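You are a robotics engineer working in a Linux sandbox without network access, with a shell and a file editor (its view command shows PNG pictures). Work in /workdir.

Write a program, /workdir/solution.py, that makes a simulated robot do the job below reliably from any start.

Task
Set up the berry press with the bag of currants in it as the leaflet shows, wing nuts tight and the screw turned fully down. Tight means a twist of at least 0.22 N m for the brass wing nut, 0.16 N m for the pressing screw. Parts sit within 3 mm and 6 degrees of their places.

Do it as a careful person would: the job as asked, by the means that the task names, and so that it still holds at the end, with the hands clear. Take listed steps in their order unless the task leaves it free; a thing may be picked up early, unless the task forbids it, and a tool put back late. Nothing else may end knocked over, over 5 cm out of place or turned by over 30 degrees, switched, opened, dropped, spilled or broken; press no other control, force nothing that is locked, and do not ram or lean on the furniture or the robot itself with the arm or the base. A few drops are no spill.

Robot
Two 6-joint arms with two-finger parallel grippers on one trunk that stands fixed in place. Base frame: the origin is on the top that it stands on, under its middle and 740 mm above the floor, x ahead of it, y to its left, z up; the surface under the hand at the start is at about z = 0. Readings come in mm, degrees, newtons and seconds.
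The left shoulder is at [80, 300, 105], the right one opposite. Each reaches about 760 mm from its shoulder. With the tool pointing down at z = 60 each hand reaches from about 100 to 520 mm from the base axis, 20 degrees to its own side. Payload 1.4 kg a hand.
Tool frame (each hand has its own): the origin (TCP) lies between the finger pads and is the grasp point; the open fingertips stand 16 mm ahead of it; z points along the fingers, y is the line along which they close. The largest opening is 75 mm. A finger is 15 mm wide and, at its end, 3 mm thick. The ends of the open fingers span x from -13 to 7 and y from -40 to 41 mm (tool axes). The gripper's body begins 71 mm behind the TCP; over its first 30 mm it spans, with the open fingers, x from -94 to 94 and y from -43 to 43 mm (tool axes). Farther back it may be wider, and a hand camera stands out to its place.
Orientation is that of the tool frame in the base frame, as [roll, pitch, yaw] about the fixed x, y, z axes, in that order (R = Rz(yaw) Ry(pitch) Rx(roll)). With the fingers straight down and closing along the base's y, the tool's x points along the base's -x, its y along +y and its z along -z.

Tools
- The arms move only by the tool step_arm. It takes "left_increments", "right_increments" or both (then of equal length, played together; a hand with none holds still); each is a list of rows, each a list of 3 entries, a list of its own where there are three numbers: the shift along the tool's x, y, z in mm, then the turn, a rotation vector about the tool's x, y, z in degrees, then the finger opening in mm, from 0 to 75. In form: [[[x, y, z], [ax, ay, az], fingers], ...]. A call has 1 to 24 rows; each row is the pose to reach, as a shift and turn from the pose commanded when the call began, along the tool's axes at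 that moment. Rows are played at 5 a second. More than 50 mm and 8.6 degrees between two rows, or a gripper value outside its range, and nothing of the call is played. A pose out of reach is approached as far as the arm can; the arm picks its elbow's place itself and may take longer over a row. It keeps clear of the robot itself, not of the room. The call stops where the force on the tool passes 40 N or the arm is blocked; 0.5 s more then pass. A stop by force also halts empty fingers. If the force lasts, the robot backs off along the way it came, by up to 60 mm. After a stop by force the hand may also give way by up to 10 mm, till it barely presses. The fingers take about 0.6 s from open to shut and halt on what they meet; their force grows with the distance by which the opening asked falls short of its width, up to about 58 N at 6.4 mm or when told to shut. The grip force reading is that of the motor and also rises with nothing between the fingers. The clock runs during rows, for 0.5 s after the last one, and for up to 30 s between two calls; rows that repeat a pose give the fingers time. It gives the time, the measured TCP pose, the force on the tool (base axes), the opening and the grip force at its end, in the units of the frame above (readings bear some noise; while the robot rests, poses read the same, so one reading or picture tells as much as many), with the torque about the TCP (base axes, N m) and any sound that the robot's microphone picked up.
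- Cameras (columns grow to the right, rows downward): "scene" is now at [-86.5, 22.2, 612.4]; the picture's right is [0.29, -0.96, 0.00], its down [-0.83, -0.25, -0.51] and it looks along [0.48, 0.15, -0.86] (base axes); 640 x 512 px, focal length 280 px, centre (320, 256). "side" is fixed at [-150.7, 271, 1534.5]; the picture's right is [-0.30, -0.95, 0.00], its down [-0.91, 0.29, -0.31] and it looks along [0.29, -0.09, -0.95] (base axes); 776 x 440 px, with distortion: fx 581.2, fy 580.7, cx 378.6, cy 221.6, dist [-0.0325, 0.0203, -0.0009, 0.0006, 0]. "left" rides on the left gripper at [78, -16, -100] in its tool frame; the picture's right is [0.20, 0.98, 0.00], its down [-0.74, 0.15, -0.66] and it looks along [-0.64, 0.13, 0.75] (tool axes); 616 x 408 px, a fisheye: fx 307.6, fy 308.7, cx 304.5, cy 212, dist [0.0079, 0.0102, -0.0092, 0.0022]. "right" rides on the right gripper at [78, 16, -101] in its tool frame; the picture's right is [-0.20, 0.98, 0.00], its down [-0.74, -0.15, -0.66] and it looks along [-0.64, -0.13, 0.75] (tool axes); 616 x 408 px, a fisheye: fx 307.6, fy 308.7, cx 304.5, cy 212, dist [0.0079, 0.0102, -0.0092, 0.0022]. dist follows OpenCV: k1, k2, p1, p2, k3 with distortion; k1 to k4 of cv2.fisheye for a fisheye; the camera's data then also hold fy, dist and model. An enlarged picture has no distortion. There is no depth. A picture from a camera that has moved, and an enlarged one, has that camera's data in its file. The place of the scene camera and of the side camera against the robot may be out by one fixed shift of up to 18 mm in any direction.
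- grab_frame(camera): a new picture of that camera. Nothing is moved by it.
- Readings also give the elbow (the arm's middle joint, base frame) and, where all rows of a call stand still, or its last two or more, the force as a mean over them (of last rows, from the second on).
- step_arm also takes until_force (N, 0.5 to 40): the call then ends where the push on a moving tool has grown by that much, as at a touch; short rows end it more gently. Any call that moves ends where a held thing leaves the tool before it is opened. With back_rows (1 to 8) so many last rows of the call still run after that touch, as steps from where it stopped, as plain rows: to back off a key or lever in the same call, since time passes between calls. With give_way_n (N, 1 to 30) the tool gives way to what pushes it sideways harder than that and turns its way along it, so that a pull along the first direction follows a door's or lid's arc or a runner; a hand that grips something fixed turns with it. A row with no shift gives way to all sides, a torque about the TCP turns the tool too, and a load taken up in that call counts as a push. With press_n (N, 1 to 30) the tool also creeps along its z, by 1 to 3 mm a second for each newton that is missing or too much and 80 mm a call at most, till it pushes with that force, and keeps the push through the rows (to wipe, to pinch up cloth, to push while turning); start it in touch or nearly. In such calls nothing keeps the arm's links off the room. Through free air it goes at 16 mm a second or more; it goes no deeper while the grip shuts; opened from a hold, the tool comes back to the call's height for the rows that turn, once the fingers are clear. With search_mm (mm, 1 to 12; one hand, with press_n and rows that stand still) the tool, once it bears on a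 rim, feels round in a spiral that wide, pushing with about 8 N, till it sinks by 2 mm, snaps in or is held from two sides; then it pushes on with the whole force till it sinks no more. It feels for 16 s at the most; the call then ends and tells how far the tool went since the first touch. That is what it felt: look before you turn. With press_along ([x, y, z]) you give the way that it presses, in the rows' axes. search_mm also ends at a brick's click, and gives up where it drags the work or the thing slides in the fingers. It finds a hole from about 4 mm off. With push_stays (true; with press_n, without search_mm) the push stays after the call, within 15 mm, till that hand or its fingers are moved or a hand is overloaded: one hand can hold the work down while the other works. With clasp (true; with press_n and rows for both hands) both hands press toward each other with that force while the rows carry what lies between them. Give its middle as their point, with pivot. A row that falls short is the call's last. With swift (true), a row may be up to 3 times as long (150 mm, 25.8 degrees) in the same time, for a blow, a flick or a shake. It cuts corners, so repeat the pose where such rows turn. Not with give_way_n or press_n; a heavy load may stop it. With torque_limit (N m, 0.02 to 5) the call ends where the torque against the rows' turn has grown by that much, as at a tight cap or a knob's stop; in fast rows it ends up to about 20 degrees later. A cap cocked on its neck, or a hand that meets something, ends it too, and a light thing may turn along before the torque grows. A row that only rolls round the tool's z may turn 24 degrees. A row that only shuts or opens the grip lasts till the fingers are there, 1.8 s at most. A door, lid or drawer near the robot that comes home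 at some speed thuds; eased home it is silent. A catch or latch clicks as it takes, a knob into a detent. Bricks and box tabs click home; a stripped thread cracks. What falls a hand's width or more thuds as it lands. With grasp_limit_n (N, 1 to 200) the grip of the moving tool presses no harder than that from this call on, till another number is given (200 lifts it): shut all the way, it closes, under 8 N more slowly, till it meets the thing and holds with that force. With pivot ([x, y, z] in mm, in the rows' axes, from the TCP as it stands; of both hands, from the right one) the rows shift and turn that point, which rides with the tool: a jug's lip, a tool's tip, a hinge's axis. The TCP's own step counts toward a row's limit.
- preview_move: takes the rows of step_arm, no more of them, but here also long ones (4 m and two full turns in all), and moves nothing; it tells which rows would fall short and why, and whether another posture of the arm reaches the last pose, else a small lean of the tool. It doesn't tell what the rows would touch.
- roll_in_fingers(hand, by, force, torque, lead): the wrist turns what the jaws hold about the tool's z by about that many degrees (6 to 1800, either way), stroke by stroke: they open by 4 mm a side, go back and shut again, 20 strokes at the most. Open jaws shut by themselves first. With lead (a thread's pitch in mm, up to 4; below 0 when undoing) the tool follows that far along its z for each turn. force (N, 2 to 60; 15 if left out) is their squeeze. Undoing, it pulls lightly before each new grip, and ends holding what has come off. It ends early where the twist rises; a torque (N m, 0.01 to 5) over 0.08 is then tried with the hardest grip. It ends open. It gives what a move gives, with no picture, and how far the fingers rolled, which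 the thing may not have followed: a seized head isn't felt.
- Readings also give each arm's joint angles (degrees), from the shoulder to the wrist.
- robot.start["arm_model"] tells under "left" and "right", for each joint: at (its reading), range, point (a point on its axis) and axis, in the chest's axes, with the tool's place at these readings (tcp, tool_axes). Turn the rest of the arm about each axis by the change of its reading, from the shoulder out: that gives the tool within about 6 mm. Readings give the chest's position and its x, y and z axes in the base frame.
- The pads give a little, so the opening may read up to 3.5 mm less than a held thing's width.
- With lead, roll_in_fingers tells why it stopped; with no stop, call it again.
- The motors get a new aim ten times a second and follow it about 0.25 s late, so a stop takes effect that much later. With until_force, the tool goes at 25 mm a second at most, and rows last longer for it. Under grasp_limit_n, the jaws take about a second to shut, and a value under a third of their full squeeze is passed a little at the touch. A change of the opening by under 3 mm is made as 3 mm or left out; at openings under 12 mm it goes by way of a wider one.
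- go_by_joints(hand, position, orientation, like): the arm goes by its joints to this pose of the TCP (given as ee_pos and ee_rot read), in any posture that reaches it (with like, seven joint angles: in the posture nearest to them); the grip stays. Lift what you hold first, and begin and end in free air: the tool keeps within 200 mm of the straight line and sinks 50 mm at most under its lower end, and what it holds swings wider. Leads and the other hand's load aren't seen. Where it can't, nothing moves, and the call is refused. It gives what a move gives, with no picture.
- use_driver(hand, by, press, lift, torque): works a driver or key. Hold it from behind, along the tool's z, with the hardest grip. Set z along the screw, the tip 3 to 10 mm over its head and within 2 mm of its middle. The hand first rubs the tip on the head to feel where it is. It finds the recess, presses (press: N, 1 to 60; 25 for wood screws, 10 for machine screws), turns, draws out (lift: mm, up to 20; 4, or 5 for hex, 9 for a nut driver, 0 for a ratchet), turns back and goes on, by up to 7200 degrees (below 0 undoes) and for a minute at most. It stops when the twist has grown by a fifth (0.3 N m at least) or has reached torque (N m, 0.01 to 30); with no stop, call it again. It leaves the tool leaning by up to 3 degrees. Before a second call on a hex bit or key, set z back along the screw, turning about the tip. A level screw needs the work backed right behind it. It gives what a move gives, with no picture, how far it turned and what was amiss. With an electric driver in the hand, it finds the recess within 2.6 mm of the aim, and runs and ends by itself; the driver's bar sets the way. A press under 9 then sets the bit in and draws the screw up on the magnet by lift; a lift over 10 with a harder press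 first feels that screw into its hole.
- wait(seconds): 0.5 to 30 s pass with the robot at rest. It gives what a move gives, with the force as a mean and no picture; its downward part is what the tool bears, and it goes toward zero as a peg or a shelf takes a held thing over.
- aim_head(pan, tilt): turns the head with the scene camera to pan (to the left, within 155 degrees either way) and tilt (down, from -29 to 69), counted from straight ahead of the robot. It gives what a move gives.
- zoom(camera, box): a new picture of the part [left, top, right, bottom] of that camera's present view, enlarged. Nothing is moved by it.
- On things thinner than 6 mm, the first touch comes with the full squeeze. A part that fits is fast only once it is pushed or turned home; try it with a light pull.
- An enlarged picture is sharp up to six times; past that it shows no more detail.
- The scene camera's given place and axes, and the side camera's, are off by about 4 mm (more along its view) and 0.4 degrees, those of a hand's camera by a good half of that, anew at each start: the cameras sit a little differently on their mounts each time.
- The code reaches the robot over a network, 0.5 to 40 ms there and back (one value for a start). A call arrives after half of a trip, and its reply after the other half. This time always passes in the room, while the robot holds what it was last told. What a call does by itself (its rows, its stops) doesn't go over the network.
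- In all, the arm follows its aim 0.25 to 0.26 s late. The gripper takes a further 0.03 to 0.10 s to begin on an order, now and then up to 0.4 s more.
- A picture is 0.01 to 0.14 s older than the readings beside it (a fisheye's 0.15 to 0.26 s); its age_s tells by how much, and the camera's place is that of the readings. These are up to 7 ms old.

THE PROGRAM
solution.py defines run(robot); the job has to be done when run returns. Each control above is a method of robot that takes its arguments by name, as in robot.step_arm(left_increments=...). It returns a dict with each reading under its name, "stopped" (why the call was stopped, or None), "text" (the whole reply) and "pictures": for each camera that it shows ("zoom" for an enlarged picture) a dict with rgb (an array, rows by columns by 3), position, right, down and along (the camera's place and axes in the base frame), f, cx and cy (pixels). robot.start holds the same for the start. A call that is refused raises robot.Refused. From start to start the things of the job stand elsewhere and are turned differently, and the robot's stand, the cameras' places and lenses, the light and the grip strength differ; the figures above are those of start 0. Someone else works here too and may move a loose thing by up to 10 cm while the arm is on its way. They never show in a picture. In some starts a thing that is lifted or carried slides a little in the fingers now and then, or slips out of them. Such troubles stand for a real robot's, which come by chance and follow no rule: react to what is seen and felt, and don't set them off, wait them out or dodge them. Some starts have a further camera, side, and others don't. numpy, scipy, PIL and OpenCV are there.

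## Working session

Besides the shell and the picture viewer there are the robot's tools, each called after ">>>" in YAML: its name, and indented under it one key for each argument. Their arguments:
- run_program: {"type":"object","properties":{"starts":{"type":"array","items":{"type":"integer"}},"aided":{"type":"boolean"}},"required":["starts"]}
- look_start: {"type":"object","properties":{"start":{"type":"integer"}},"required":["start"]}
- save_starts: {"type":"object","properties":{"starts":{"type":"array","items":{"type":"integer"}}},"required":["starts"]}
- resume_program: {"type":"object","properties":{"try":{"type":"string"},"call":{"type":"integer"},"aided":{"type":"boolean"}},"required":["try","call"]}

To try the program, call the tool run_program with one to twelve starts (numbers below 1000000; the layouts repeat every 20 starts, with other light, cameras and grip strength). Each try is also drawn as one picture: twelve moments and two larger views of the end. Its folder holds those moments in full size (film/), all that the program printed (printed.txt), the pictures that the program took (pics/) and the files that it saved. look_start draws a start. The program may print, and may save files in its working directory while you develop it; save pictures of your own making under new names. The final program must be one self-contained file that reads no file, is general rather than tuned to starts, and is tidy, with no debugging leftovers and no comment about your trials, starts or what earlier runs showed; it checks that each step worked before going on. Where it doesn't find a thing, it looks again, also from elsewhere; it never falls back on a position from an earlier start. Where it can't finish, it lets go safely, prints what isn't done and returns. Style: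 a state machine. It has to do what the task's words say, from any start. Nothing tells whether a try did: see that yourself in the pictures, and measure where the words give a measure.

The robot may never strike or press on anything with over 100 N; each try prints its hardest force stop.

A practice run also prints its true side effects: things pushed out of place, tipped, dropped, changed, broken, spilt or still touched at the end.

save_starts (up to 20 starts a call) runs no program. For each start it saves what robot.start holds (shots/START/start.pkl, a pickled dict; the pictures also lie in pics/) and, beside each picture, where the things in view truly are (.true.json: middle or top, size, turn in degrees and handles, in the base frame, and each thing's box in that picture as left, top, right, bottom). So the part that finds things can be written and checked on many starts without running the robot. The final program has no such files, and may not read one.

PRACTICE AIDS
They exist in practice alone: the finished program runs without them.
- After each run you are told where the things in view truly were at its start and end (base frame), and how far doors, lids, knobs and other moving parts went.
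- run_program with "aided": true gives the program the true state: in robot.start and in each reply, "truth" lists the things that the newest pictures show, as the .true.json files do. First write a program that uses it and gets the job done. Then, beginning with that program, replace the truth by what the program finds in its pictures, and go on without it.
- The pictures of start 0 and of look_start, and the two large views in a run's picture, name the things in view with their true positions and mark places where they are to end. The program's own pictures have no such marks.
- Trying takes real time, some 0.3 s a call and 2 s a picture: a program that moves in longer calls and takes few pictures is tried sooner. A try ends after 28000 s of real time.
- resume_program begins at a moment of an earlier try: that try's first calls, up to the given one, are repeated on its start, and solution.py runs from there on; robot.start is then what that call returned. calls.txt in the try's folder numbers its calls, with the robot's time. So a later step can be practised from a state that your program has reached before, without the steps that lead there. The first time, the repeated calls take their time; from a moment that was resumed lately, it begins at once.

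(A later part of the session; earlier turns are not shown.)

```bash
cd /workdir/dev && cat src/f_rig.py src/g_eyes.py src/h_places.py
```

```text
# ---------------------------------------------------------------------------------- the robot

ROW_SHIFT, ROW_TURN, ROWS_PER_CALL, ROWS_PER_SECOND = 48, 8.3, 24, 5


class Rig:
    """The robot's controls. It keeps each tool's commanded pose, its aim, and gives the readings to the belief."""

    def __init__(self, robot, belief):
        self.robot, self.belief = robot, belief
        self.reply, self.read, self.gap = None, {}, {}
        self.asked_gap = dict.fromkeys(SIDE, WIDE_OPEN)
        self.take(robot.start)
        self.aim = dict(self.read)
        self.view = Picture("scene", robot.start["pictures"]["scene"])

    def take(self, reply):
        self.reply = reply
        for hand in SIDE:
            pose = shift(*reply[hand + "_ee_pos"])
            pose[:3, :3] = Rotation.from_euler("xyz", reply[hand + "_ee_rot"], degrees=True).as_matrix()
            self.read[hand], self.gap[hand] = pose, reply[hand + "_finger_gap"]
            joints = solve(shoulder(hand), pose)
            if np.isfinite(joints).all():
                self.belief.moved(hand, joints)
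        return reply

    def force(self, hand):
        return np.array(self.reply[hand + "_ft_force"])

    def play(self, hand, ends, limits=(ROW_SHIFT, ROW_TURN), **options):
        """Command tool poses, given as the readings would give them. Returns why it stopped, or None."""
        if not np.isfinite(ends).all():
            raise Trouble("a pose is out of reach")
        poses = [self.aim[hand]]
        for end in ends:
            step = untwist(inv(poses[-1]) @ end)
            count = int((norm(step.reshape(2, 3)) / limits).max()) + 1
            poses += list(poses[-1] @ twist(np.linspace(0, 1, count + 1)[1:, None] * step))
        for first in range(1, len(poses), ROWS_PER_CALL):
            some = np.array(poses[first:first + ROWS_PER_CALL])
            rows = [[row[:3], row[3:], float(self.asked_gap[hand])] for row in untwist(inv(self.aim[hand]) @ some).tolist()]
            try:
                self.take(self.robot.step_arm(**{hand + "_increments": rows}, **options))
            except self.robot.Refused as refusal:
                raise Trouble(f"a move was refused: {refusal}") from refusal
            lost = self.reply["stopped"] or "out of reach" in self.reply["text"]
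            self.aim[hand] = self.read[hand] if lost else some[-1]
            if self.reply["stopped"]:
                return self.reply["stopped"]
        return None

    def travel(self, hand, waypoints, strides):
        """Move through free air along straight lines in joint space, by so many mm a row."""
        self.aim[hand], poses = self.read[hand], []
        for (start, end), stride in zip(itertools.pairwise([self.belief.joints[hand], *waypoints]), strides):
            fine = links(shoulder(hand), np.linspace(start, end, 60))[-1]
            moves = untwist(inv(fine[:-1]) @ fine[1:])
            sizes = np.maximum(norm(moves[:, :3]) / stride, norm(moves[:, 3:]) / min(ROW_TURN, stride / 3))
            rows = np.r_[0, np.cumsum(sizes + 1e-9)]
            shares = np.interp(np.linspace(0, rows[-1], int(1.05 * rows[-1]) + 2)[1:], rows, np.linspace(0, 1, 60))
            poses += list(links(shoulder(hand), start + shares[:, None] * (end - start))[-1])
        stopped = self.play(hand, poses + poses[-1:])
        if stopped:
            raise Trouble(f"the {hand} arm was stopped: {stopped}")
        self.settle(hand)

    def go(self, hand, joints, above_all=False):
        """Move to these joint readings by a way that is clear for the arm and for what it holds."""
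        held = self.belief.held_by(hand)
        load = apply(self.belief.relative(held, hand), kind_of(held).shape.cloud(7)) if held else None
        gap = self.gap[hand] if held else self.asked_gap[hand]
        route = Room(self.belief, hand, above_all=above_all).route(joints, gap, load) if joint_room(joints) > 0 else None
        if route is None:
            raise Trouble(f"there is no clear way for the {hand} arm")
        out, across, back = route
        self.travel(hand, out + across + back, [13] * len(out) + [30 if held else ROW_SHIFT] * len(across) + [13] * len(back))

    def parked(self, hand):
        return norm(self.belief.joints[hand] - park_joints(hand)) < 10

    def park(self, hand):
        if not self.parked(hand):
            self.go(hand, park_joints(hand), True)

    def readings_for(self, hand, tools):
        return links(shoulder(hand), self.belief.joints_for(hand, tools))[-1]

    def offset(self, hand):
        """Where the tool truly is, less where it is read to be."""
        return self.belief.pose(hand)[:3, 3] - self.read[hand][:3, 3]

    def settle(self, hand, trust=0.45):
        """In free air, where the tool rests shows where its command aims, but for the scatter of friction."""
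        error = untwist(inv(self.aim[hand]) @ self.read[hand])
        self.aim[hand] = self.aim[hand] @ twist(np.interp(norm(error[:3]), (1, 4), (trust, 0.85)) * error)

    def line(self, hand, ends, speed, **options):
        """Move the aim in straight lines to one pose or several. Returns why it stopped, or None."""
        return self.play(hand, np.reshape(ends, (-1, 4, 4)).repeat(2, 0), (speed / ROWS_PER_SECOND, 5), **options)

    def glide(self, hand, tool, speed=60, hop=0):
        """Bring the tool to a pose close by, through free air.

        Coming down on it from a hop leaves the joints' friction as it is on the further way down.
        """
        stopped = self.line(hand, self.readings_for(hand, shift(z=[hop, 0] if hop else [0]) @ tool), speed)
        if stopped:
            raise Trouble(f"the {hand} arm was stopped: {stopped}")
        self.settle(hand, 0.85 if hop else 0.55)

    def nudge(self, hand, offset, speed=30, **options):
        """Shift the aim, whatever the tool touches. Returns why it stopped, or None."""
        return self.line(hand, shift(*offset) @ self.aim[hand], speed, **options)

    def feel(self, hand):
        """Bear down on the rim that the load stands on, and feel round for the hole."""
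        self.relax(hand)
        self.play(hand, [self.aim[hand]] * 4, press_n=6, search_mm=3, press_along=(-self.aim[hand][2, :3]).tolist())
        self.aim[hand] = self.read[hand]

    def relax(self, hand):
        """Stop pushing: take the aim back to where the tool is."""
        if norm(self.aim[hand][:3, 3] - self.read[hand][:3, 3]) > 1.5:
            self.line(hand, self.read[hand], 30)

    def grip(self, hand, gap, rows=1, **options):
        self.asked_gap[hand] = gap
        self.play(hand, [self.aim[hand]] * rows, **options)
        return self.gap[hand]

    def pause(self, seconds):
        self.take(self.robot.wait(seconds=seconds))

    def picture(self, camera):
        return Picture(camera, self.robot.grab_frame(camera=camera)["pictures"][camera])

    def close_up(self, point, radius):
        """An enlarged picture of the scene camera round a point. The head turns there if need be."""
        def frame():
            centre = apply(inv(self.belief.eye(self.view)), [point])[0]
            pixels = self.view.project(centre + radius * np.vstack([np.eye(3), -np.eye(3)]))
            return pixels.min(0), pixels.max(0)

        if not self.view.shows(np.array(frame()), 0).all():
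            ray = np.array(point) - (0, 0, self.view.stated[2, 3])
            pan, tilt = np.degrees([np.arctan2(ray[1], ray[0] + 80), np.arctan2(-ray[2], norm(ray[:2]) + 80)])
            self.take(self.robot.aim_head(pan=float(pan), tilt=float(min(tilt, 66))))
            self.view = self.picture("scene")
        low, high = frame()
        size = self.view.size * np.clip(((high - low) / self.view.size).max(), 1 / 6, 1)
        corner = np.clip((low + high - size) / 2, 0, self.view.size - size)
        reply = self.robot.zoom(camera="scene", box=[*corner.tolist(), *(corner + size).tolist()])
        return Picture("scene", reply["pictures"]["zoom"])


# ---------------------------------------------------------------------------------- seeing

GOOD_MATCH, FAIR_MATCH, SURE_MATCH = 0.42, 0.5, 0.55
HEAD_PLAY = 3
SWEEP = ((450, 180), (480, 450), (330, 680), (100, 600), (250, 420), (150, 150))


def model_noise(shape, pose):
    """The covariance of a body's twist that the flaws of its model leave, most along the line of sight."""
    sight = shape.centre - inv(pose)[:3, 3]
    noise = np.diag([0.2 ** 2] * 3 + [np.degrees(0.15 / shape.radius) ** 2] * 3)
    noise[:3, :3] += np.outer(sight, sight) * (0.15 / shape.radius) ** 2
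    lever = np.eye(6)
    lever[:3, 3:] = np.radians(np.cross(np.eye(3), shape.centre))
    return lever @ noise @ lever.T


def on_top(name, spread, turned):
    """The sigmas of a thing that can slide on what it stands on."""
    return np.array([spread, spread, 0, 0, 0, turned if kind_of(name).period else 0])


class Eyes:
    """Finds and measures things in pictures, and tells the belief."""

    def __init__(self, rig):
        self.rig, self.belief = rig, rig.belief

    def cover(self, picture, but=None):
        """A test for points, in the camera's axes, that the robot or a thing hides."""
        eye = inv(self.belief.eye(picture))
        bodies = [(kind_of(name).shape, eye @ self.belief.pose(name)) for name in self.belief.places if name != but]
        bodies += [(gripper_shape(round(self.rig.gap[hand])), eye @ self.belief.pose(hand)) for hand in SIDE]
        bodies.append((MAST, eye))
        centres, radii = [], []
        for hand in SIDE:
            points, sizes = balls_at(hand, 0, self.belief.frames(hand))
            thick = sizes > (40 if hand == picture.camera else 14.5)
            centres.append(apply(eye, points[thick]))
            radii.append(sizes[thick])
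        return lambda points: hidden(points, bodies) | behind_balls(points, np.vstack(centres), np.concatenate(radii))

    def match(self, picture, name):
        """The best fit of a thing near where it is expected, with what the filter needs to use it."""
        pose, slopes = self.belief.linearise(
            lambda state: inv(self.belief.eye(picture, state)) @ self.belief.pose(name, state))
        shape = kind_of(name).shape
        noise = model_noise(shape, pose)
        covariance = slopes @ self.belief.covariance @ slopes.T + noise
        return Fit(picture, shape, pose, covariance, self.cover(picture, name)).best(), pose, slopes, noise

    def absorb(self, found, pose, slopes, noise):
        noise = noise + np.linalg.inv(found.information + 1e-4 * np.eye(6))
        self.belief.observe(slopes, untwist(inv(pose) @ found.pose), noise)

    def measure(self, picture, name, doubt=None, least=GOOD_MATCH):
        """Refine a thing's place from a picture. With doubt, it may have moved that much. Says if it was seen."""
        before = self.belief.covariance.copy()
        if doubt is not None:
            self.belief.loosen(name, doubt)
        match = self.match(picture, name)
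        if match[0] is None or match[0].quality < least * kind_of(name).clarity:
            self.belief.covariance = before
            return False
        self.absorb(*match)
        return True

    def follow(self, picture, name, doubt, most):
        """Measure a thing that has moved little, as a rule, but may have moved more."""
        clarity = kind_of(name).clarity
        before, matches = self.belief.covariance.copy(), []
        for sigmas, handicap in ((np.zeros(6) if doubt is None else doubt, 0), (most, 0.06)):
            self.belief.loosen(name, sigmas)
            match = self.match(picture, name)
            quality = match[0].quality - handicap if match[0] else 0
            matches.append((quality, sigmas, match))
            self.belief.covariance = before.copy()
            if quality > 0.62 * clarity:
                break
        quality, sigmas, match = max(matches, key=lambda entry: entry[0])
        if quality < GOOD_MATCH * clarity:
            return False
        self.belief.loosen(name, sigmas)
        self.absorb(*match)
        return True

    def mistaken(self, picture, name):
        """Turn a thing to that one of its likenesses which the picture bears out best. Says if it was wrong."""
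        place, before = self.belief.places[name], self.belief.covariance.copy()
        remainder = place.remainder
        self.belief.loosen(name, on_top(name, 1.5, 6))

        def quality(yaw):
            place.remainder = remainder @ turn(Z, yaw)
            found = self.match(picture, name)[0]
            return found.quality - 0.02 * bool(yaw) if found else 0

        best = max((0, *kind_of(name).likenesses), key=quality) if kind_of(name).likenesses else 0
        place.remainder = remainder @ turn(Z, best)
        if best:
            self.measure(picture, name)
        else:
            self.belief.covariance = before
        return bool(best)

    def glance(self, name, doubt=None, least=GOOD_MATCH):
        """Measure a thing in a close-up of the scene camera."""
        picture = self.rig.close_up(self.belief.middle(name), kind_of(name).shape.radius + 25)
        return self.measure(picture, name, doubt, least)

    def top_view(self, picture, centre, reach, margin=180):
        return TopView(picture, self.belief.eye(picture), self.cover(picture), centre, reach, margin)

    def identify(self, name, views):
        """Place a thing where it best matches the views of the table. Says if it was found."""
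        kind = kind_of(name)
        candidates = [(score, pose, view.picture) for view in views
                      for rest in range(len(kind.rests)) for score, pose in view.search(kind, rest) if score > 0.3]
        matches = []
        self.belief.places.pop(name, None)
        others = cKDTree(np.vstack([apply(self.belief.pose(other), kind_of(other).shape.cloud(3)) for other in self.belief.places]))
        candidates = [candidate for candidate in sorted(candidates, key=lambda candidate: -candidate[0])[:40]
                      if (others.query(apply(candidate[1], kind.shape.cloud(7)), distance_upper_bound=5)[0] < 5).mean() < 0.2]
        for score, pose, picture in candidates[:5]:
            self.belief.put(name, "table", pose, on_top(name, 5, 5))
            found = self.match(picture, name)[0]
            if found and found.quality >= SURE_MATCH * kind.clarity:
                matches.append((score + found.quality, pose, picture))
        if not matches:
            self.belief.places.pop(name, None)
            return False
        _, pose, picture = max(matches, key=lambda match: match[0])
        self.belief.put(name, "table", pose, on_top(name, 5, 5))
        match = self.match(picture, name)
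        self.belief.loosen(name, on_top(name, 40, 20))
        self.absorb(*match)
        self.mistaken(picture, name)
        self.belief.loosen(name, on_top(name, HEAD_PLAY, 1) * (picture.camera == "scene"))
        for view in views:
            body = (kind.shape, inv(self.belief.eye(view.picture)) @ self.belief.pose(name))
            view.hide(lambda points: hidden(points, [body]))
        if name == "holder":
            self.look_into_holder(picture if picture.camera != "scene" else
                                  self.rig.close_up(self.belief.middle(name) + (0, 0, 20), 100))
        return True

    def identify_missing(self, views):
        for name in THINGS:
            if name in self.belief.missing and ("holder" in self.belief.places or not name.startswith("pin")):
                self.identify(name, views)

    def look_down(self, hand, point):
        """Look for the missing things round a point of the table, with a hand's camera."""
        for joints in viewpoints(self.belief, hand, point, 330, (0, 0))[:1]:
            self.rig.go(hand, joints, above_all=True)
            picture = self.rig.picture(hand)
            for name in self.belief.places:
                if name in THINGS and norm(self.belief.middle(name) - point) < 250:
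                    self.measure(picture, name, least=SURE_MATCH)
            if "holder" in self.belief.places and norm(self.belief.middle("holder") - point) < 250:
                self.look_into_holder(picture)
            self.identify_missing([self.top_view(picture, point, 170)])

    def choose(self, picture, name, parent, poses, sigmas, least=SURE_MATCH):
        """Place a thing at that one of the poses on its parent which the picture bears out best. Says if any is."""
        def quality(pose):
            self.belief.put(name, parent, pose, sigmas)
            found = self.match(picture, name)[0]
            return found.quality if found else 0

        self.belief.put(name, parent, max(poses, key=quality) if len(poses) > 1 else poses[0], sigmas)
        if not self.measure(picture, name, least=least):
            del self.belief.places[name]
        return name in self.belief.places

    def look_into_holder(self, picture):
        """Find the pins in their holes, and the screw if it stands in its own."""
        if not self.measure(picture, "holder", on_top("holder", 1, 1)):
            return
        pins = [name for name in self.belief.missing if name.startswith("pin")]
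        taken = [self.belief.relative(name, "holder") for name in self.belief.places if name.startswith("pin")]
        for hole in PIN_HOLES:
            if pins and all(norm(pose[:2, 3] - hole[:2, 3]) > 10 for pose in taken):
                if self.choose(picture, pins[0], "holder", [hole], (0.6, 0.6, 0.3, 1.5, 1.5, 0), GOOD_MATCH):
                    pins.pop(0)
        if "screw" in self.belief.missing:
            self.choose(picture, "screw", "holder", SCREW_HOLE @ turn(Z, np.arange(0, 180, 30)), (0.7, 0.7, 0.3, 1.5, 1.5, 12), 0.65)

    def table_views(self):
        return [self.top_view(self.rig.close_up((x, y, 20), 230), (x, y), 150)
                for y in range(600, -601, -300) for x in (190, 490)]

    def survey(self):
        """Set the scene camera right by the arms' feet, then find the things on the table."""
        for hand in SIDE:
            self.belief.put("foot " + hand, "table", shift(*shoulder(hand)[:2, 3]), np.zeros(6))
            self.glance("foot " + hand)
        views = [self.top_view(self.rig.close_up((700, y, 60), 420), (800, y), 300, 500) for y in (-300, 300)]
        for name in ("leaflet", "basin"):
            self.identify(name, views)
        self.identify_missing(self.table_views())


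# ---------------------------------------------------------------------------------- the leaflet

GRID_SEAT, HALF_SEAT = RECESS_FLOOR + 0.2, TRAY_FLOOR + 1
PIN_SEAT = HALF_SEAT + TOP_LUG - PIN_SHAFT
BAG_SEAT = GRID_SEAT + GRID_HEIGHT
DISC_SEAT = BAG_SEAT + 53
NUT_START, NUT_SEAT, NUT_PITCH = 168.6, POST_SHOULDER + YOKE_EYE, 1.75
SCREW_START, SCREW_SEAT, SCREW_PITCH = 156.3, DISC_SEAT + 27.5, 6


@dataclass(frozen=True)
class Stop:
    """A point on a part's way, given from its seat. It is steered there to a tolerance, or with none, pushed there."""
    up: float
    tolerance: float = 0
    aside: float = 0
    guided: bool = True
    hop: float = 0
    speed: float = 25

    @property
    def offset(self):
        return shift(0, self.aside, self.up)


@dataclass(frozen=True, eq=False)
class Step:
    """A step of the leaflet: where a part is put, in the press's axes, and the way by which it comes there.

    At guided stops the part lines up with those of the guiding steps, in the given shares of their twist.
    A threaded part is then turned down by its travel.
    """
    title: str
    seat: np.ndarray
    way: tuple
    guides: tuple = ()
    shares: tuple = (1, 1, 0, 0, 0, 1)
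    travel: float = 0

    @property
    def kind(self):
        return self.title.split()[-1]

    @property
    def seats(self):
        """The seat in each of the turns that it allows."""
        return self.seat @ (turn(Z, np.arange(0, 360, 15)) if self.travel else symmetries(KINDS[self.kind]))


BASKET = ("left half", "right half")
PIN_WAY = (Stop(78), Stop(66, 0.8, hop=6), Stop(57, speed=10), Stop(30, speed=10), Stop(6, speed=10),
           Stop(4, 1.2, guided=False))
NUT_WAY = (Stop(23), Stop(11.5, 0.9, hop=6), Stop(1))
STEPS = (
    Step("grid", shift(z=GRID_SEAT), (Stop(36), Stop(9.5, 1, hop=6), Stop(0.5))),
    Step("left half", shift(z=HALF_SEAT) @ turn(Z, 90), (Stop(32, 0, 7), Stop(13, 2.5, 3), Stop(0.8, 1)),
         ("grid",), (0.6, 0, 0, 0, 0, 0)),
    Step("right half", shift(z=HALF_SEAT) @ turn(Z, -90),
         (Stop(28, 0, -18), Stop(3, 2.5, -19), Stop(0.5, 1.3, -18), Stop(0.5, 1)), ("left half",), (1, 1, 1, 0, 0, 1)),
    Step("front pin", shift(-LUG_SPACING, 0, PIN_SEAT), PIN_WAY, BASKET),
    Step("back pin", shift(LUG_SPACING, 0, PIN_SEAT), PIN_WAY, BASKET),
    Step("bag", shift(z=BAG_SEAT), (Stop(100), Stop(86, 2.5), Stop(40), Stop(8), Stop(2, 0.8))),
    Step("disc", shift(z=DISC_SEAT), (Stop(48), Stop(32, 0.9, hop=6), Stop(22), Stop(1, guided=False)), BASKET),
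    Step("yoke", shift(z=POST_SHOULDER), (Stop(48), Stop(36, 0.8, hop=6), Stop(25), Stop(0.5))),
    Step("left nut", shift(0, POST_SPACING, NUT_START), NUT_WAY, travel=NUT_START - NUT_SEAT),
    Step("right nut", shift(0, -POST_SPACING, NUT_START), NUT_WAY, travel=NUT_START - NUT_SEAT),
    Step("screw", shift(z=SCREW_START), (Stop(22), Stop(10, 1.2, hop=6), Stop(0.5)), ("yoke",), travel=SCREW_START - SCREW_SEAT),
)
PARTS = ("grid", "half 1", "half 2", "pin 1", "pin 2", "bag", "disc", "yoke", "nut 1", "nut 2", "screw")
```

```bash
cd /workdir/dev && sed -n 1,330p src/i_job.py
```

```text
# ---------------------------------------------------------------------------------- the job

SLIP = np.array([1.5, 0.2, 1.5, 0.5, 3, 0.5])
SETTLING = np.array([1.5, 1.5, 2, 1, 1, 1])
PLACE_SHIFT, PLACE_TURN, LUG_MISS = 2.4, 4.5, 1.7
STRAY, HINDRANCE = 6, 16
NUT_TWIST, SCREW_TWIST = 0.36, 0.3
MOST_TROUBLES, MOST_CORRECTIONS = 7, 2
SET_DOWN = (Stop(25), Stop(1, 2.5))
CORRECTION = (Stop(1), Stop(0.8, 0.9, guided=False))


class Job:
    """The state machine. Each state is a method that returns the next one."""

    def __init__(self, robot):
        self.belief = Belief()
        self.rig = Rig(robot, self.belief)
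        self.eyes = Eyes(self.rig)
        self.done, self.seats = {}, {}
        self.troubles, self.corrections = Counter(), Counter()
        self.name = self.move = self.way = self.hand = self.turning = None
        self.banned = []

    @property
    def step(self):
        return next((step for step in STEPS if step.title not in self.done), None)

    @property
    def kind(self):
        return self.name.split()[0]

    def run(self):
        state = self.begin
        while state:
            try:
                state = state()
            except Trouble as trouble:
                state = self.react(state, trouble)

    def react(self, state, trouble):
        title = self.step.title if self.step else "end"
        print(f"{title}: {trouble}")
        self.troubles[title] += 1
        if state == self.finish:
            return self.report
        if self.troubles[title] > MOST_TROUBLES + 1 or self.step is None:
            return self.finish
        if "press" not in self.belief.places:
            return self.survey
        return self.give_up if self.troubles[title] > MOST_TROUBLES else self.recover

    # ---- finding things

    def begin(self):
        for hand in SIDE:
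            self.rig.travel(hand, [self.belief.joints[hand] - (0, 30, 0, 0, 0, 0), park_joints(hand)], [ROW_SHIFT] * 2)
        return self.survey

    def survey(self):
        self.eyes.survey()
        if "press" not in self.belief.places or not self.eyes.glance("press"):
            raise Trouble("the press is not to be seen")
        return self.calibrate

    def calibrate(self):
        """Learn each arm's errors by looking at the press in different postures."""
        for hand in SIDE:
            self.take_hand(hand)
            for wrist in ((0, 0), (40, 70), (-40, 70), (-40, -70), (40, -70)):
                for joints in viewpoints(self.belief, hand, self.belief.middle("press"), 270, wrist)[:1]:
                    self.rig.go(hand, joints, above_all=True)
                    self.eyes.measure(self.rig.picture(hand), "press")
        return self.sweep

    def sweep(self):
        """Look with the hands' cameras for whatever the head has not found."""
        for hand in reversed(SIDE):
            for x, y in SWEEP:
                if self.belief.missing:
                    self.take_hand(hand)
                    self.eyes.look_down(hand, (x, y * SIDE[hand], 0))
        return self.plan

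    def search(self):
        """Look for the present part over the whole table."""
        self.park()
        self.eyes.identify_missing(self.eyes.table_views())
        self.sweep()
        if self.name not in self.belief.places:
            raise Trouble(f"the {self.kind} is not to be seen")
        return self.plan

    def hunt(self):
        """The part is not where it was: look for it round there."""
        places, step = self.belief.places, self.step
        lost = "holder" if places[self.name].parent == "holder" else self.name
        centre = self.belief.middle(lost)
        over_seat = norm((inv(step.seat) @ self.belief.relative(lost, "press"))[:2, 3]) < 40
        gone = [name for name in places if lost in (name, places[name].parent)]
        if places[lost].parent in SIDE:
            del places[lost]
        if over_seat and self.seek_seated():
            return self.plan
        self.park()
        for name in gone:
            places.pop(name, None)
        self.eyes.identify(lost, [self.eyes.top_view(self.rig.close_up((*centre[:2], 20), 230), centre, 140)])
        return self.plan

    def overlook(self, point):
        """A picture from above of a point of the press."""
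        for joints in viewpoints(self.belief, self.hand, (*point[:2], max(point[2] + 20, 120)), 230, (0, 0))[:1]:
            self.rig.go(self.hand, joints)
        return self.rig.picture(self.hand)

    def seek_seated(self):
        """Look from above for the part in its place. Says if it is there."""
        picture = self.overlook((self.anchor() @ self.step.seat)[:3, 3])
        self.eyes.measure(picture, "press")
        yaws = np.arange(0, 180, 30) if kind_of(self.name).period == 180 else [0]
        return self.find_seated(picture, -np.arange(0, self.step.travel + 2, 4), yaws, FAIR_MATCH)

    def take_hand(self, hand):
        """Work with this hand from now on, the other being out of the way."""
        self.rig.park(*set(SIDE) - {hand})
        self.hand = hand

    def park(self):
        for hand in SIDE:
            self.rig.park(hand)

    # ---- choosing a move

    def anchor(self, guided=True):
        """The axes in which the present step's seat is given: the press's, moved along with the guides."""
        pivot = shift(*self.step.seat[:3, 3])
        errors = [untwist(inv(pivot) @ self.belief.relative(self.done[guide], "press") @ inv(self.seats[guide]) @ pivot)
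                  for guide in self.step.guides if guided]
        error = twist(np.mean(errors or [np.zeros(6)], 0) * self.step.shares)
        return self.belief.pose("press") @ pivot @ error @ inv(pivot)

    def target(self, stop):
        """The pose of the part at a stop of its way."""
        base = self.anchor(stop.guided or self.step.title == "right half") if self.move.final else HERE
        return base @ stop.offset @ self.move.seat

    def nearly_seated(self, step, name):
        pose = self.belief.relative(name, "press")
        return (self.belief.places[name].parent == "press"
                and norm(pose[:2, 3] - step.seat[:2, 3]) < (30 if step.kind == "half" else 9)
                and tilt_of(pose) < (2.5 if step.kind in ("grid", "half") else 15))

    def plan(self):
        if self.step is None:
            return self.finish
        self.review()
        step = self.step
        names = [name for name in PARTS if name.startswith(step.kind) and name not in self.done.values()]
        known = [name for name in names if name in self.belief.places]
        if not known:
            self.name = names[0]
            return self.search
        seated = [name for name in known if self.nearly_seated(step, name)]
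        if seated and step.travel:
            self.name = seated[0]
            return self.prepare_nut if step.kind == "nut" else self.prepare_screw
        self.way = CORRECTION if seated else step.way
        seats = self.anchor() @ step.seats
        if seated:
            turned = abs(wrap(yaw_of(seats) - yaw_of(self.belief.pose(seated[0]))))
            seats = seats[turned <= max(turned.min(), 20)]
        offsets = self.anchor() @ np.array([stop.offset for stop in self.way]) @ inv(self.anchor())
        moves = {name: plan_move(self.belief, name, offsets @ seats[:, None], bool(seated), self.banned)
                 for name in seated or known}
        if not any(moves.values()):
            if seated and step.title in self.seats:
                self.done[step.title] = seated[0]
                return self.plan
            self.name = known[self.troubles[step.title] % len(known)]
            raise Trouble(f"no hand can take the {step.kind} to its place")
        self.name, self.move = min(((name, move) for name, move in moves.items() if move), key=lambda pair: pair[1].cost)
        if self.move.final:
            self.move.seat = inv(self.way[-1].offset) @ inv(self.anchor()) @ self.move.seat
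        else:
            self.way = SET_DOWN
        place = self.belief.places[self.name]
        place.remainder = place.remainder @ self.move.symmetry
        self.take_hand(self.move.hand)
        return self.approach

    # ---- picking up

    def grasping(self, distance=0):
        return back_off(self.belief.pose(self.name) @ self.move.grasp.tool, distance, self.move.grasp.rise)

    def look_at_pick(self, doubt=0, picture=None):
        """Measure the part that is about to be taken, and what it stands in. Says if it was seen."""
        picture = picture or self.rig.picture(self.hand)
        parent = self.belief.places[self.name].parent
        if parent != "table":
            seen = self.eyes.measure(picture, parent, on_top(parent, doubt, doubt) * (parent == "holder"))
            return self.eyes.measure(picture, self.name) or (seen and parent == "press")
        return self.eyes.measure(picture, self.name, on_top(self.name, doubt, doubt))

    def approach(self):
        self.rig.asked_gap[self.hand] = self.move.grasp.opening
        self.rig.go(self.hand, self.belief.joints_for(self.hand, self.grasping(HOVER)))
        picture = self.rig.picture(self.hand)
        if not self.look_at_pick(3, picture):
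            return self.hunt
        if self.belief.places[self.name].parent == "table" and self.eyes.mistaken(picture, self.name):
            raise Trouble(f"the {self.kind} is turned otherwise than it seemed")
        return self.grasp

    def grasp(self):
        hand, grasp = self.hand, self.move.grasp
        self.rig.glide(hand, self.grasping(18), 40)
        if not self.look_at_pick(0.5):
            return self.hunt
        for _ in range(4):
            self.rig.glide(hand, self.grasping(), 30)
            self.look_at_pick()
            if norm(self.grasping()[:3, 3] - self.belief.pose(hand)[:3, 3]) < 1.5:
                break
        gap = self.rig.grip(hand, 0, 3, grasp_limit_n=kind_of(self.name).squeeze)
        if not grasp.width - 4.5 < gap < grasp.width + 3.5:
            raise Trouble(f"the fingers shut to {gap:.0f} mm, not on the {self.kind}")
        self.belief.hand_on(self.name, hand, inv(grasp.tool), (1, 0, 1, 0, 1, grasp.round), (0.5, 0.3, 0.5, 1, 1, 1),
                            inv(grasp.tool) @ grasp.frame)
        if self.way is CORRECTION:
            self.look(SLIP)
            return self.fit
        self.rig.nudge(hand, (0, 0, self.move.lift), 50)
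        self.look(SLIP)
        return self.carry

    # ---- putting down

    def gripping(self):
        return self.rig.gap[self.hand] > min(self.move.grasp.width - 4, 5)

    def watch(self, picture, name):
        """Measure a part that has been put in its place. A half is light, and a touch may swing it."""
        return self.eyes.follow(picture, name, on_top(name, 0.3, 0.2), on_top(name, 1, 1) * (4 if "half" in name else 1))

    def look(self, doubt):
        """Measure the held part in the fingers, and what it goes to."""
        if not self.gripping():
            raise Trouble(f"the {self.kind} has slipped out of the fingers")
        picture = self.rig.picture(self.hand)
        if self.move.final and norm(self.belief.relative(self.name, "press")[:2, 3]) < 130:
            self.eyes.measure(picture, "press")
            for guide in self.step.guides:
                self.watch(picture, self.done[guide])
        return self.eyes.follow(picture, self.name, doubt, 4 * SLIP)

    def placing(self, stop, deeper=0):
        return shift(z=-deeper) @ self.target(stop) @ self.belief.relative(self.hand, self.name)

    def miss(self, stop):
        """How far the foot of the part is from a stop: sideways, and its highest point upward."""
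        kind = kind_of(self.name)
        foot = kind.shape.corners[kind.shape.corners[:, 2] < 1]
        misses = apply(self.belief.pose(self.name), foot) - apply(self.target(stop), foot)
        return norm(misses[:, :2]).max() if kind.period else norm(misses[:, :2].mean(0)), misses[:, 2].mean()

    def steer(self, stop):
        """Bring the held part to a stop, looking and correcting. Says if it got there."""
        for attempt in range(10):
            self.rig.glide(self.hand, self.placing(stop), 30, stop.hop)
            self.look(SLIP / 4)
            sideways, upward = self.miss(stop)
            if max(sideways, abs(upward) / 2) < stop.tolerance * (1 + 0.08 * attempt):
                return True
            if norm(self.rig.force(self.hand)) > HINDRANCE or attempt and sideways > 1.5 * STRAY:
                break
        return stop is self.way[-1] and sideways < STRAY and upward < 2.5

    def push(self, stop):
        """Lower the held part to a stop, along whatever guides it. Says if it got there."""
        for deeper in (0, 2.5, 5):
            if self.miss(stop)[1] > min(deeper, 2.5):
                self.rig.line(self.hand, self.rig.readings_for(self.hand, self.placing(stop, deeper)), stop.speed, until_force=14)
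                self.look(SLIP / 2)
        if self.miss(stop)[1] > 2.5 and self.troubles[self.step.title] % 2:
            self.rig.feel(self.hand)
            self.look(SLIP)
        sideways, upward = self.miss(stop)
        return sideways < STRAY and upward <= 2.5

    def carry(self):
        self.rig.go(self.hand, self.belief.joints_for(self.hand, self.placing(self.way[0])))
        if not self.look(SLIP):
            raise Trouble(f"the {self.kind} is not to be seen in the fingers")
        return self.fit

    def fit(self):
        if self.move.final and self.way is not CORRECTION and self.lug_gap() > 2 * LUG_MISS:
            raise Trouble("the lugs are not in line")
        for stop in self.way[1:]:
            if not (self.steer(stop) if stop.tolerance else self.push(stop)):
                self.withdraw(stop)
                raise Trouble(f"the {self.kind} does not go into its place")
        return self.release

    def withdraw(self, stop):
        """Take the part back along its way."""
        self.rig.relax(self.hand)
        way = self.way[:self.way.index(stop)][::-1]
        self.rig.nudge(self.hand, (0, 0, max(-self.miss(way[0])[1], 0)))
        self.rig.line(self.hand, self.rig.readings_for(self.hand, np.array([self.placing(earlier) for earlier in way])), 40)

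    def release(self):
        hand, grasp = self.hand, self.move.grasp
        self.rig.relax(hand)
        self.rig.grip(hand, grasp.opening)
        self.belief.hand_on(self.name, "press" if self.move.final else "table", self.move.seat, ON_TOP, SETTLING)
        self.rig.glide(hand, back_off(self.belief.pose(hand), HOVER, grasp.rise))
        if self.move.final:
            return self.check
        return self.plan if self.look_at_pick() else self.hunt

    # ---- checking

    def astray(self, step, name):
        """How far a part is from its place, as a share of what is put up with."""
        kind = kind_of(name)
```

```bash
cd /workdir/dev && sed -n 331,600p src/i_job.py; cat x_dev.py; cat cf
```

```text
        pose = inv(shift(z=-step.travel) @ step.seat) @ self.belief.relative(name, "press")
        turned = wrap(yaw_of(pose), kind.period) if kind.period and not step.travel else 0
        middle = kind.shape.centre * (1 if step.kind == "half" else (0, 0, 1))
        shifted = (apply(pose, [middle])[0] - middle) * (1, 1, 0.7)
        return max(norm(shifted) / PLACE_SHIFT, np.hypot(turned, tilt_of(pose)) / PLACE_TURN)

    def lugs(self):
        """For both halves, how far the lugs that still have to be pinned are from their places."""
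        lugs = np.outer((1,) if "front pin" in self.done else (1, -1), (LUG_SPACING, 0, 0)) + (0, 0, HALF_SEAT + TOP_LUG)
        return np.array([apply(self.belief.relative(self.done[title], "press") @ inv(self.seats[title]), lugs) - lugs
                         for title in BASKET])[..., :2]

    def lug_gap(self):
        return norm(np.subtract(*self.lugs())).max() if self.step.kind == "pin" else 0

    def review(self):
        """Take up again a step whose part is not quite in its place, while it can still be got at."""
        count = len(self.done)
        if self.step is not STEPS[count]:
            return
        steps = STEPS[1:count] if self.step.kind == "bag" else STEPS[count - 1:count]
        faults = [step.title for step in steps if not step.travel and self.astray(step, self.done[step.title]) > 1]
        if self.lug_gap() > LUG_MISS:
            faults = [BASKET[k] for k in np.argsort(-norm(self.lugs()).max(1))] + faults
        for title in faults:
            if self.corrections[title] < MOST_CORRECTIONS:
                self.corrections[title] += 1
                del self.done[title]
                return

    def inspect(self, picture):
        """Measure the press, the basket and the present part. Says if that was seen."""
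        self.eyes.measure(picture, "press")
        for name in self.done.values():
            if name.startswith(("half", "pin")):
                self.watch(picture, name)
        return self.eyes.follow(picture, self.name, None, (2, 2, 8, 3, 3, 3))

    def check(self):
        """See that the part has come to rest in its place, and that those before it have kept theirs."""
        seen = self.inspect(self.rig.picture(self.hand))
        if self.kind == "pin":
            seen = self.inspect(self.overlook(self.belief.middle("press"))) or seen
        if not seen and not self.seek_seated():
            raise Trouble(f"the {self.kind} is not to be seen in its place")
        if not self.step.travel:
            self.seats[self.step.title] = self.move.seat
            self.done[self.step.title] = self.name
        return self.plan

    # ---- turning the nuts

    def height_left(self):
        return self.belief.relative(self.name, "press")[2, 3] - self.step.seat[2, 3] + self.step.travel

    def turned(self, degrees, pitch, doubt):
        """Note that the threaded part has been turned clockwise."""
        place = self.belief.places[self.name]
        place.remainder = place.remainder @ shift(z=-pitch * degrees / 360) @ turn(Z, -degrees)
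        self.belief.loosen(self.name, (0.03, 0.03, 0.05 + pitch / 20, 0.05, 0.05, doubt))

    def find_seated(self, picture, heights, yaws, least=GOOD_MATCH):
        """Look for the part in its place, at these heights and turns from its seat. Says if it is there."""
        poses = inv(self.belief.pose("press")) @ self.anchor() @ self.step.seat @ shift(z=heights)[:, None] @ turn(Z, yaws)
        sigmas = (0.5, 0.5, 1.5, 0.8, 0.8, 12) if self.step.travel else (2.5, 2.5, 2, 2, 2, 12 * bool(kind_of(self.name).period))
        return self.eyes.choose(picture, self.name, "press", poses.reshape(-1, 4, 4), sigmas, least)

    def look_at_thread(self, afresh=False):
        picture = self.rig.picture(self.hand)
        self.eyes.measure(picture, "press")
        if afresh or not self.eyes.follow(picture, self.name, None, (0.5, 0.5, 2, 0.5, 0.5, 25)):
            yaws = yaw_of(self.belief.relative(self.name, "press")) + np.arange(0, 180, 30)
            if not self.find_seated(picture, [self.height_left() - self.step.travel], yaws):
                raise Trouble(f"the {self.kind} is not to be seen on its thread")

    def around(self, bearings, up=0):
        """The readings for the turning tool at bearings about the threaded part."""
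        centre = shift(*self.belief.pose(self.name)[:3, 3])
        return self.rig.readings_for(self.hand, self.turning.tools(centre @ shift(z=up), bearings))

    def bearing(self):
        return self.turning.bearing(self.belief.pose(self.name), self.belief.pose(self.hand))

    def resistance(self):
        """The torque about the threaded part's axis that the tool meets in turning clockwise."""
        lever = (self.belief.pose(self.hand)[:3, 3] - self.belief.pose(self.name)[:3, 3]) / 1000
        return self.rig.reply[self.hand + "_moment"][2] + np.cross(lever, self.rig.force(self.hand))[2]

    def enter(self, bearing, gap):
        """Bring the turning tool down beside the threaded part."""
        self.take_hand(self.turning.hand)
        self.rig.grip(self.hand, gap, grasp_limit_n=10)
        self.rig.go(self.hand, solve(shoulder(self.hand), self.around(bearing, ENTRY_HEIGHT)))
        self.look_at_thread(afresh=True)
        self.rig.line(self.hand, self.around(bearing), 40)
        self.rig.settle(self.hand)
        self.look_at_thread()

    def leave(self):
        """Let go of the threaded part, and count it as done if it is down."""
        self.rig.nudge(self.hand, (0, 0, ENTRY_HEIGHT), 40)
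        self.look_at_thread()
        if self.height_left() > 2.5:
            raise Trouble(f"the {self.kind} is stuck {self.height_left():.0f} mm above its seat")
        self.done[self.step.title] = self.name
        return self.plan

    def prepare_nut(self):
        self.turning = plan_strokes(self.belief, self.name, self.height_left())
        self.enter(self.turning.entry, NUT_OPENING)
        return self.wind

    def swing(self, end, stride, sink=0, **options):
        start = self.bearing()
        shares = np.r_[np.linspace(0, 1, int(abs(end - start) / stride) + 2)[1:], 1]
        return self.rig.play(self.hand, self.around(start + shares * (end - start), -sink * shares), **options)

    def wind(self):
        """One stroke: take the nut by its hub or across its wings, and swing round it."""
        hand, turning = self.hand, self.turning
        if len(turning.drags) > MOST_STROKES:
            raise Trouble("the nut turns without getting tight")
        bearings = np.arange(turning.first, turning.last, -2)
        skews = abs(wrap(bearings - yaw_of(self.belief.pose(self.name)), 180))
        start = bearings[np.argmax((skews < 18) | (skews > 82))]
        self.swing(start, 7.5)
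        self.rig.settle(hand)
        self.rig.grip(hand, 0, grasp_limit_n=60)
        start, slow = self.bearing(), self.height_left() < 1.3
        stopped = self.swing(turning.last, 2.5 if slow else 7.5, NUT_PITCH * (start - turning.last) / 360, torque_limit=0.2)
        tight = stopped and self.height_left() < 3 and self.tighten_nut()
        if not stopped:
            turning.drags.append(self.resistance())
        self.turned(start - self.bearing(), NUT_PITCH, 5)
        self.rig.grip(hand, NUT_OPENING)
        if tight:
            self.swing(turning.entry, 7.5)
            return self.leave
        turning.drags += [0.1] * bool(stopped)
        self.look_at_thread()
        return self.wind

    def tighten_nut(self):
        """Twist on in small steps till the nut is tight. Says if it is."""
        needed, pivot = NUT_TWIST + self.turning.drag, shift(*self.belief.pose(self.name)[:3, 3] - self.rig.offset(self.hand))
        for _ in range(14):
            if self.resistance() > needed or self.bearing() < self.turning.last - 3:
                break
            if self.rig.line(self.hand, pivot @ turn(Z, -1.5) @ inv(pivot) @ self.rig.aim[self.hand], 20):
                break
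        tight = self.resistance() > needed
        self.rig.line(self.hand, self.rig.read[self.hand], 20)
        return tight

    # ---- turning the screw

    def bar(self):
        """The bearing of that end of the screw's bar which is pushed away from the robot."""
        return self.turning.entry + wrap(yaw_of(self.belief.pose(self.name)) - self.turning.entry, 180)

    def prepare_screw(self):
        self.turning = plan_stirring(self.belief, self.name, self.height_left())
        self.enter(self.bar() + 55, 0)
        return self.stir

    def follow_bar(self):
        """Note how far the fingers have pushed the bar on."""
        ahead = wrap(yaw_of(self.belief.pose(self.name)) - self.bearing() + BAR_LEAD - 30, 180) + 30
        self.turned(max(ahead, 0), SCREW_PITCH, 4)

    def stir(self):
        """Push the screw's bar round with the shut fingers, till it holds them back."""
        turning, bearing = self.turning, self.bearing()
        for _ in range(3):
            if len(turning.drags) > MOST_STIRS:
                raise Trouble("the screw turns without getting tight")
            angles = np.linspace(0, 40 if self.height_left() < 2.5 else 60, 4)[1:]
            stopped = self.rig.play(self.hand, self.around(bearing - angles, -SCREW_PITCH * angles / 360))
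            bearing -= angles[-1]
            self.follow_bar()
            if stopped or wrap(self.bearing() - bearing) > 28:
                return self.tighten_screw
            turning.drags.append(self.resistance())
        self.look_at_thread()
        return self.stir

    def tighten_screw(self):
        """Push the bar on, away from the robot, where the fingers can't ride up on it, till the screw is tight."""
        hand = self.hand
        self.rig.line(hand, self.around(self.bearing() + 25), 40)
        self.look_at_thread()
        if abs(wrap(self.bar() + 45 - self.bearing())) > 90:
            self.rig.nudge(hand, (0, 0, ENTRY_HEIGHT), 40)
            self.enter(self.bar() + 45, 0)
        start, needed = self.bar(), SCREW_TWIST + self.turning.drag
        self.rig.line(hand, self.around(start + np.array([BAR_LEAD, 5])), 30)
        for _ in range(14):
            tangent = -turn(Z, self.bearing() - BAR_LEAD)[:3, 1]
            if self.resistance() > needed or wrap(start - self.bearing()) > 15 or self.rig.nudge(hand, 3.5 * tangent):
                break
        tight = self.resistance() > needed
        self.follow_bar()
        self.rig.line(hand, self.around(self.bearing() + 25), 40)
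        if tight:
            return self.leave
        self.turning.drags += [self.turning.drag] * 5
        self.look_at_thread()
        return self.stir

    # ---- when something has gone wrong, and at the end

    def recover(self):
        hand = self.hand
        if hand and self.belief.held_by(hand):
            if not self.gripping():
                self.rig.pause(1)
                return self.hunt
            self.look(SLIP)
            if self.way is CORRECTION:
                return self.release
            return self.set_aside if self.troubles[self.step.title] % 3 == 0 else self.carry
        if hand and not self.rig.parked(hand):
            self.rig.relax(hand)
            self.rig.grip(hand, min(self.rig.gap[hand] + 20, WIDE_OPEN))
            self.rig.nudge(hand, (0, 0, 15))
        if self.name in self.belief.places and self.name not in self.done.values():
            if self.move:
                self.banned.append((self.move.hand, self.move.grasp))
            self.park()
            if not self.eyes.glance(self.name, on_top(self.name, 3, 10)):
                return self.hunt
        return self.plan

    def set_aside(self):
        """Put the held part down on the table, to take it afresh."""
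        self.banned.append((self.hand, self.move.grasp))
        move = plan_rest(self.belief, self.name, self.hand, self.move.grasp)
        if move:
            self.move, self.way = move, SET_DOWN
        return self.carry

    def give_up(self):
        if self.hand and self.belief.held_by(self.hand) and self.gripping():
            self.set_aside()
            self.carry()
            self.fit()
            self.release()
        return self.finish

    def finish(self):
        for hand in SIDE:
            if self.belief.held_by(hand):
                self.rig.grip(hand, WIDE_OPEN)
                del self.belief.places[self.belief.held_by(hand)]
        self.park()
        return self.report

    def report(self):
        undone = [step.title for step in STEPS
                  if step.title not in self.done or self.astray(step, self.done[step.title]) > 3 / PLACE_SHIFT]
        print("Not done: " + ", ".join(undone) if undone else "The press is set up.")


def run(robot):
    Job(robot).run()
# ======================= development hooks
import pickle as _pk, time as _tm, glob as _gl, os as _os, sys as _sys, types as _ty, traceback as _tb, json as _js
np.set_printoptions(precision=1,suppress=True,linewidth=200)
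_CFG=_js.load(open('/workdir/dev/cfg.json'))
_LOG=open('log.txt','w',buffering=1); _S={'n':0,'t':0.,'pic':0}
def log(*a): print(f"[{_S['n']} {_S['t']:.0f}]",*a,file=_LOG)
def _f(v): return ' '.join(f'{x:.1f}' for x in v)
class _Proxy:
    def __init__(s,r): s._r=r; s.start=r.start; s.Refused=r.Refused
    def __getattr__(s,k):
        def call(**a):
            r=getattr(s._r,k)(**a); _S['n']+=1
            _S['t']=r.get('time',_S['t'])
            if r.get('truth'): _S['truth']=r['truth']
            if k not in('grab_frame','zoom','aim_head'):
                h=a.get('hand') or ('left' if 'left_increments' in a else 'right'); rows=a.get(h+'_increments')
                opt=' '.join(f'{x}={np.round(y,2) if not isinstance(y,str) else y}' for x,y in a.items() if not x.endswith('increments'))
                extra=[l for l in r['text'].split('\n') if l and not l.startswith(('left_','right_','time','chest','head','left joints allow','right joints allow'))]
                log('  >',k,h[0],(f'{len(rows)}r {_f(rows[-1][0])} | {_f(rows[-1][1])} g{rows[-1][2]:.0f}' if rows else ''),opt or '','@',_f(r[h+'_ee_pos']),'F',_f(r[h+'_ft_force']),'M',' '.join(f'{x:.2f}' for x in r[h+'_moment']),'gap',r[h+'_finger_gap'],r[h+'_grasp_force'],(r['stopped'] or '')[:130],' / '.join(l for l in extra if not l.startswith(('stopped in','stops so far')))[:300])
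            return r
        return call
def _draw(eyes,pic,name,tag):
    b=eyes.belief; im=pic.rgb.copy()
    if name in b.places:
        T=inv(b.eye(pic))@b.pose(name); f=Fit(pic,kind_of(name).shape,T,np.zeros((6,6)),eyes.cover(pic,name))
        for u,v in f.trace(T)[1].round().astype(int): im[v,u]=(0,255,255)
    _os.makedirs('ov',exist_ok=True); cv2.imwrite(f"ov/{_S['n']:04d}_{name.replace(' ','')}_{tag}.jpg",im[:,:,::-1],[1,92])
_m0,_ab0,_id0=Eyes.match,Eyes.absorb,Eyes.identify
def _match(s,p,n):
    r=_m0(s,p,n); _S['m']=r; return r
def _absorb(s,*m): _S['m']=m; return _ab0(s,*m)
def _seer(f0):
    def _measure(s,p,n,*a,**k):
        ok=f0(s,p,n,*a,**k); f,pose=_S['m'][:2]; b=s.belief; par=b.places[n].parent
        c=shift(*kind_of(n).shape.centre)
        log('    see',p.camera[0],n,'OK' if ok else 'NO',f'q{f.quality:.2f} n{f.points} inn {_f(untwist(inv(pose@c)@f.pose@c))}' if f else '',f'| on {par} {_f(b.value(n))}',f"| press {_f(untwist(b.relative(n,'press')))}" if 'press' in b.places and n!='press' and norm(b.relative(n,'press')[:2,3])<125 else f'| at {_f(b.pose(n)[:3,3])}')
        if _CFG.get('draw') and (n not in('press',) or not ok or _CFG['draw']>1): _draw(s,p,n,'ok' if ok else 'no')
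        return ok
    return _measure
def _identify(s,n,v):
    ok=_id0(s,n,v); log('    identify',n,(f"q{_S['m'][0].quality:.2f} " if _S['m'][0] else '')+_f(s.belief.middle(n)) if ok else 'NO'); return ok
Eyes.match,Eyes.absorb,Eyes.identify,Eyes.measure,Eyes.follow=_match,_absorb,_identify,_seer(Eyes.measure),_seer(Eyes.follow)
class _P(_pk.Pickler):
    def persistent_id(s,o):
        if isinstance(o,_Proxy): return 'robot'
        if isinstance(o,type) and globals().get(o.__name__) is o and o.__module__==__name__: return 'c:'+o.__name__
class _U(_pk.Unpickler):
    def persistent_load(s,i): return s.robot if i=='robot' else globals()[i[2:]]
def _save(job,state):
    _os.makedirs('st',exist_ok=True); rig=job.rig; reply=rig.reply; rig.reply={k:v for k,v in reply.items() if k!='pictures'}
    view=rig.view; v=Picture.__new__(Picture); v.__dict__.update({k:x for k,x in view.__dict__.items() if k not in('image','edges')}); v.rgb=None; rig.view=v
    with open(f"st/{_S['n']:04d}_{_S['t']:.2f}_{state}.pkl",'wb') as f: _P(f).dump(job)
    rig.reply,rig.view=reply,view
def _wrap_state(name):
    f0=getattr(Job,name)
    def f(s,*a):
        if not a:
            if _S.get('saved')!=_S['n'] and _sys._getframe(1).f_code.co_name=='run': _save(s,name); _S['saved']=_S['n']
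            m=s.move
            log('==',name,'|',s.step.title if s.step else 'END',s.name,(f'{m.hand} lean {m.grasp.lean} w{m.grasp.width} cost {m.cost:.1f} final {m.final}' if m and name=='approach' else ''),f'wall {_tm.time()-_S["w"]:.0f}')
            if name=='plan' and len(s.done)>=_CFG.get('stop',99): return None
        try: return f0(s,*a)
        except Trouble as e: log('!! Trouble',e); raise
    f.__name__=name; setattr(Job,name,f)
for _n in _CFG['states']:
    if hasattr(Job,_n): _wrap_state(_n)
_p0=Rig.picture
def _picture(s,c):
    p=_p0(s,c)
    if _CFG.get('keep') and c!='scene':
        _os.makedirs('kp',exist_ok=True)
        with open(f"kp/{_S['n']:04d}.pkl",'wb') as f: _P(f).dump((s.belief,dict(s.gap),p))
    return p
Rig.picture=_picture
def run(robot):
    _S['w']=_tm.time(); r=_Proxy(robot); t=robot.start['time']; _S['t']=t
    try:
        if t<0.5: job=Job(r); job.run()
        else:
            start=_os.getcwd().split('_start')[-1].split('_')[0]; best=None
            for f in sorted(_gl.glob(f'/workdir/runs/*_start{start}/st/*.pkl')+_gl.glob(f'/workdir/runs/*_start{start}_*/st/*.pkl')):
                n,tt,state=_os.path.basename(f)[:-4].split('_',2)
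                if abs(float(tt)-t)<0.9 and int(n)==_CFG.get('call',int(n)):
                    u=_U(open(f,'rb')); u.robot=r; j=u.load()
                    d=sum(norm(j.rig.read[h][:3,3]-robot.start[h+'_ee_pos']) for h in SIDE if h+'_ee_pos' in robot.start)+abs(float(tt)-t)
                    if best is None or d<=best[0]: best=(d,f,j,int(n),state)
            d,f,job,_S['n'],state=best; log('resumed',f,d); state=_CFG.get('state') or state
            for k,v in _CFG.get('set',{}).items(): job.__dict__.setdefault(k,eval(v))
            job.begin=getattr(job,state) if hasattr(job,state) else _ty.MethodType(globals()[state],job); b=job.begin; del job.begin
            Job.begin=lambda s:b(); job.run()
    except Exception as e: log(_tb.format_exc()); print(repr(e)[:200])
    log('FINAL',{k:_f(untwist(job.belief.relative(v,'press'))) for k,v in job.done.items()})
    print('done',len(job.done),dict(job.troubles),dict(job.corrections),f"sim {_S['t']:.0f} wall {_tm.time()-_S['w']:.0f} calls {_S['n']} rss {__import__('resource').getrusage(0).ru_maxrss>>10}")
#!/usr/bin/env python3
import json,sys
c=json.load(open('/workdir/dev/cfg.json'))
for k in ('call','state','set'): c.pop(k,None)
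c['stop']=99
for a in sys.argv[1:]:
    k,v=a.split('=',1)
    try: c[k]=json.loads(v)
    except ValueError: c[k]=v
json.dump(c,open('/workdir/dev/cfg.json','w'))
```

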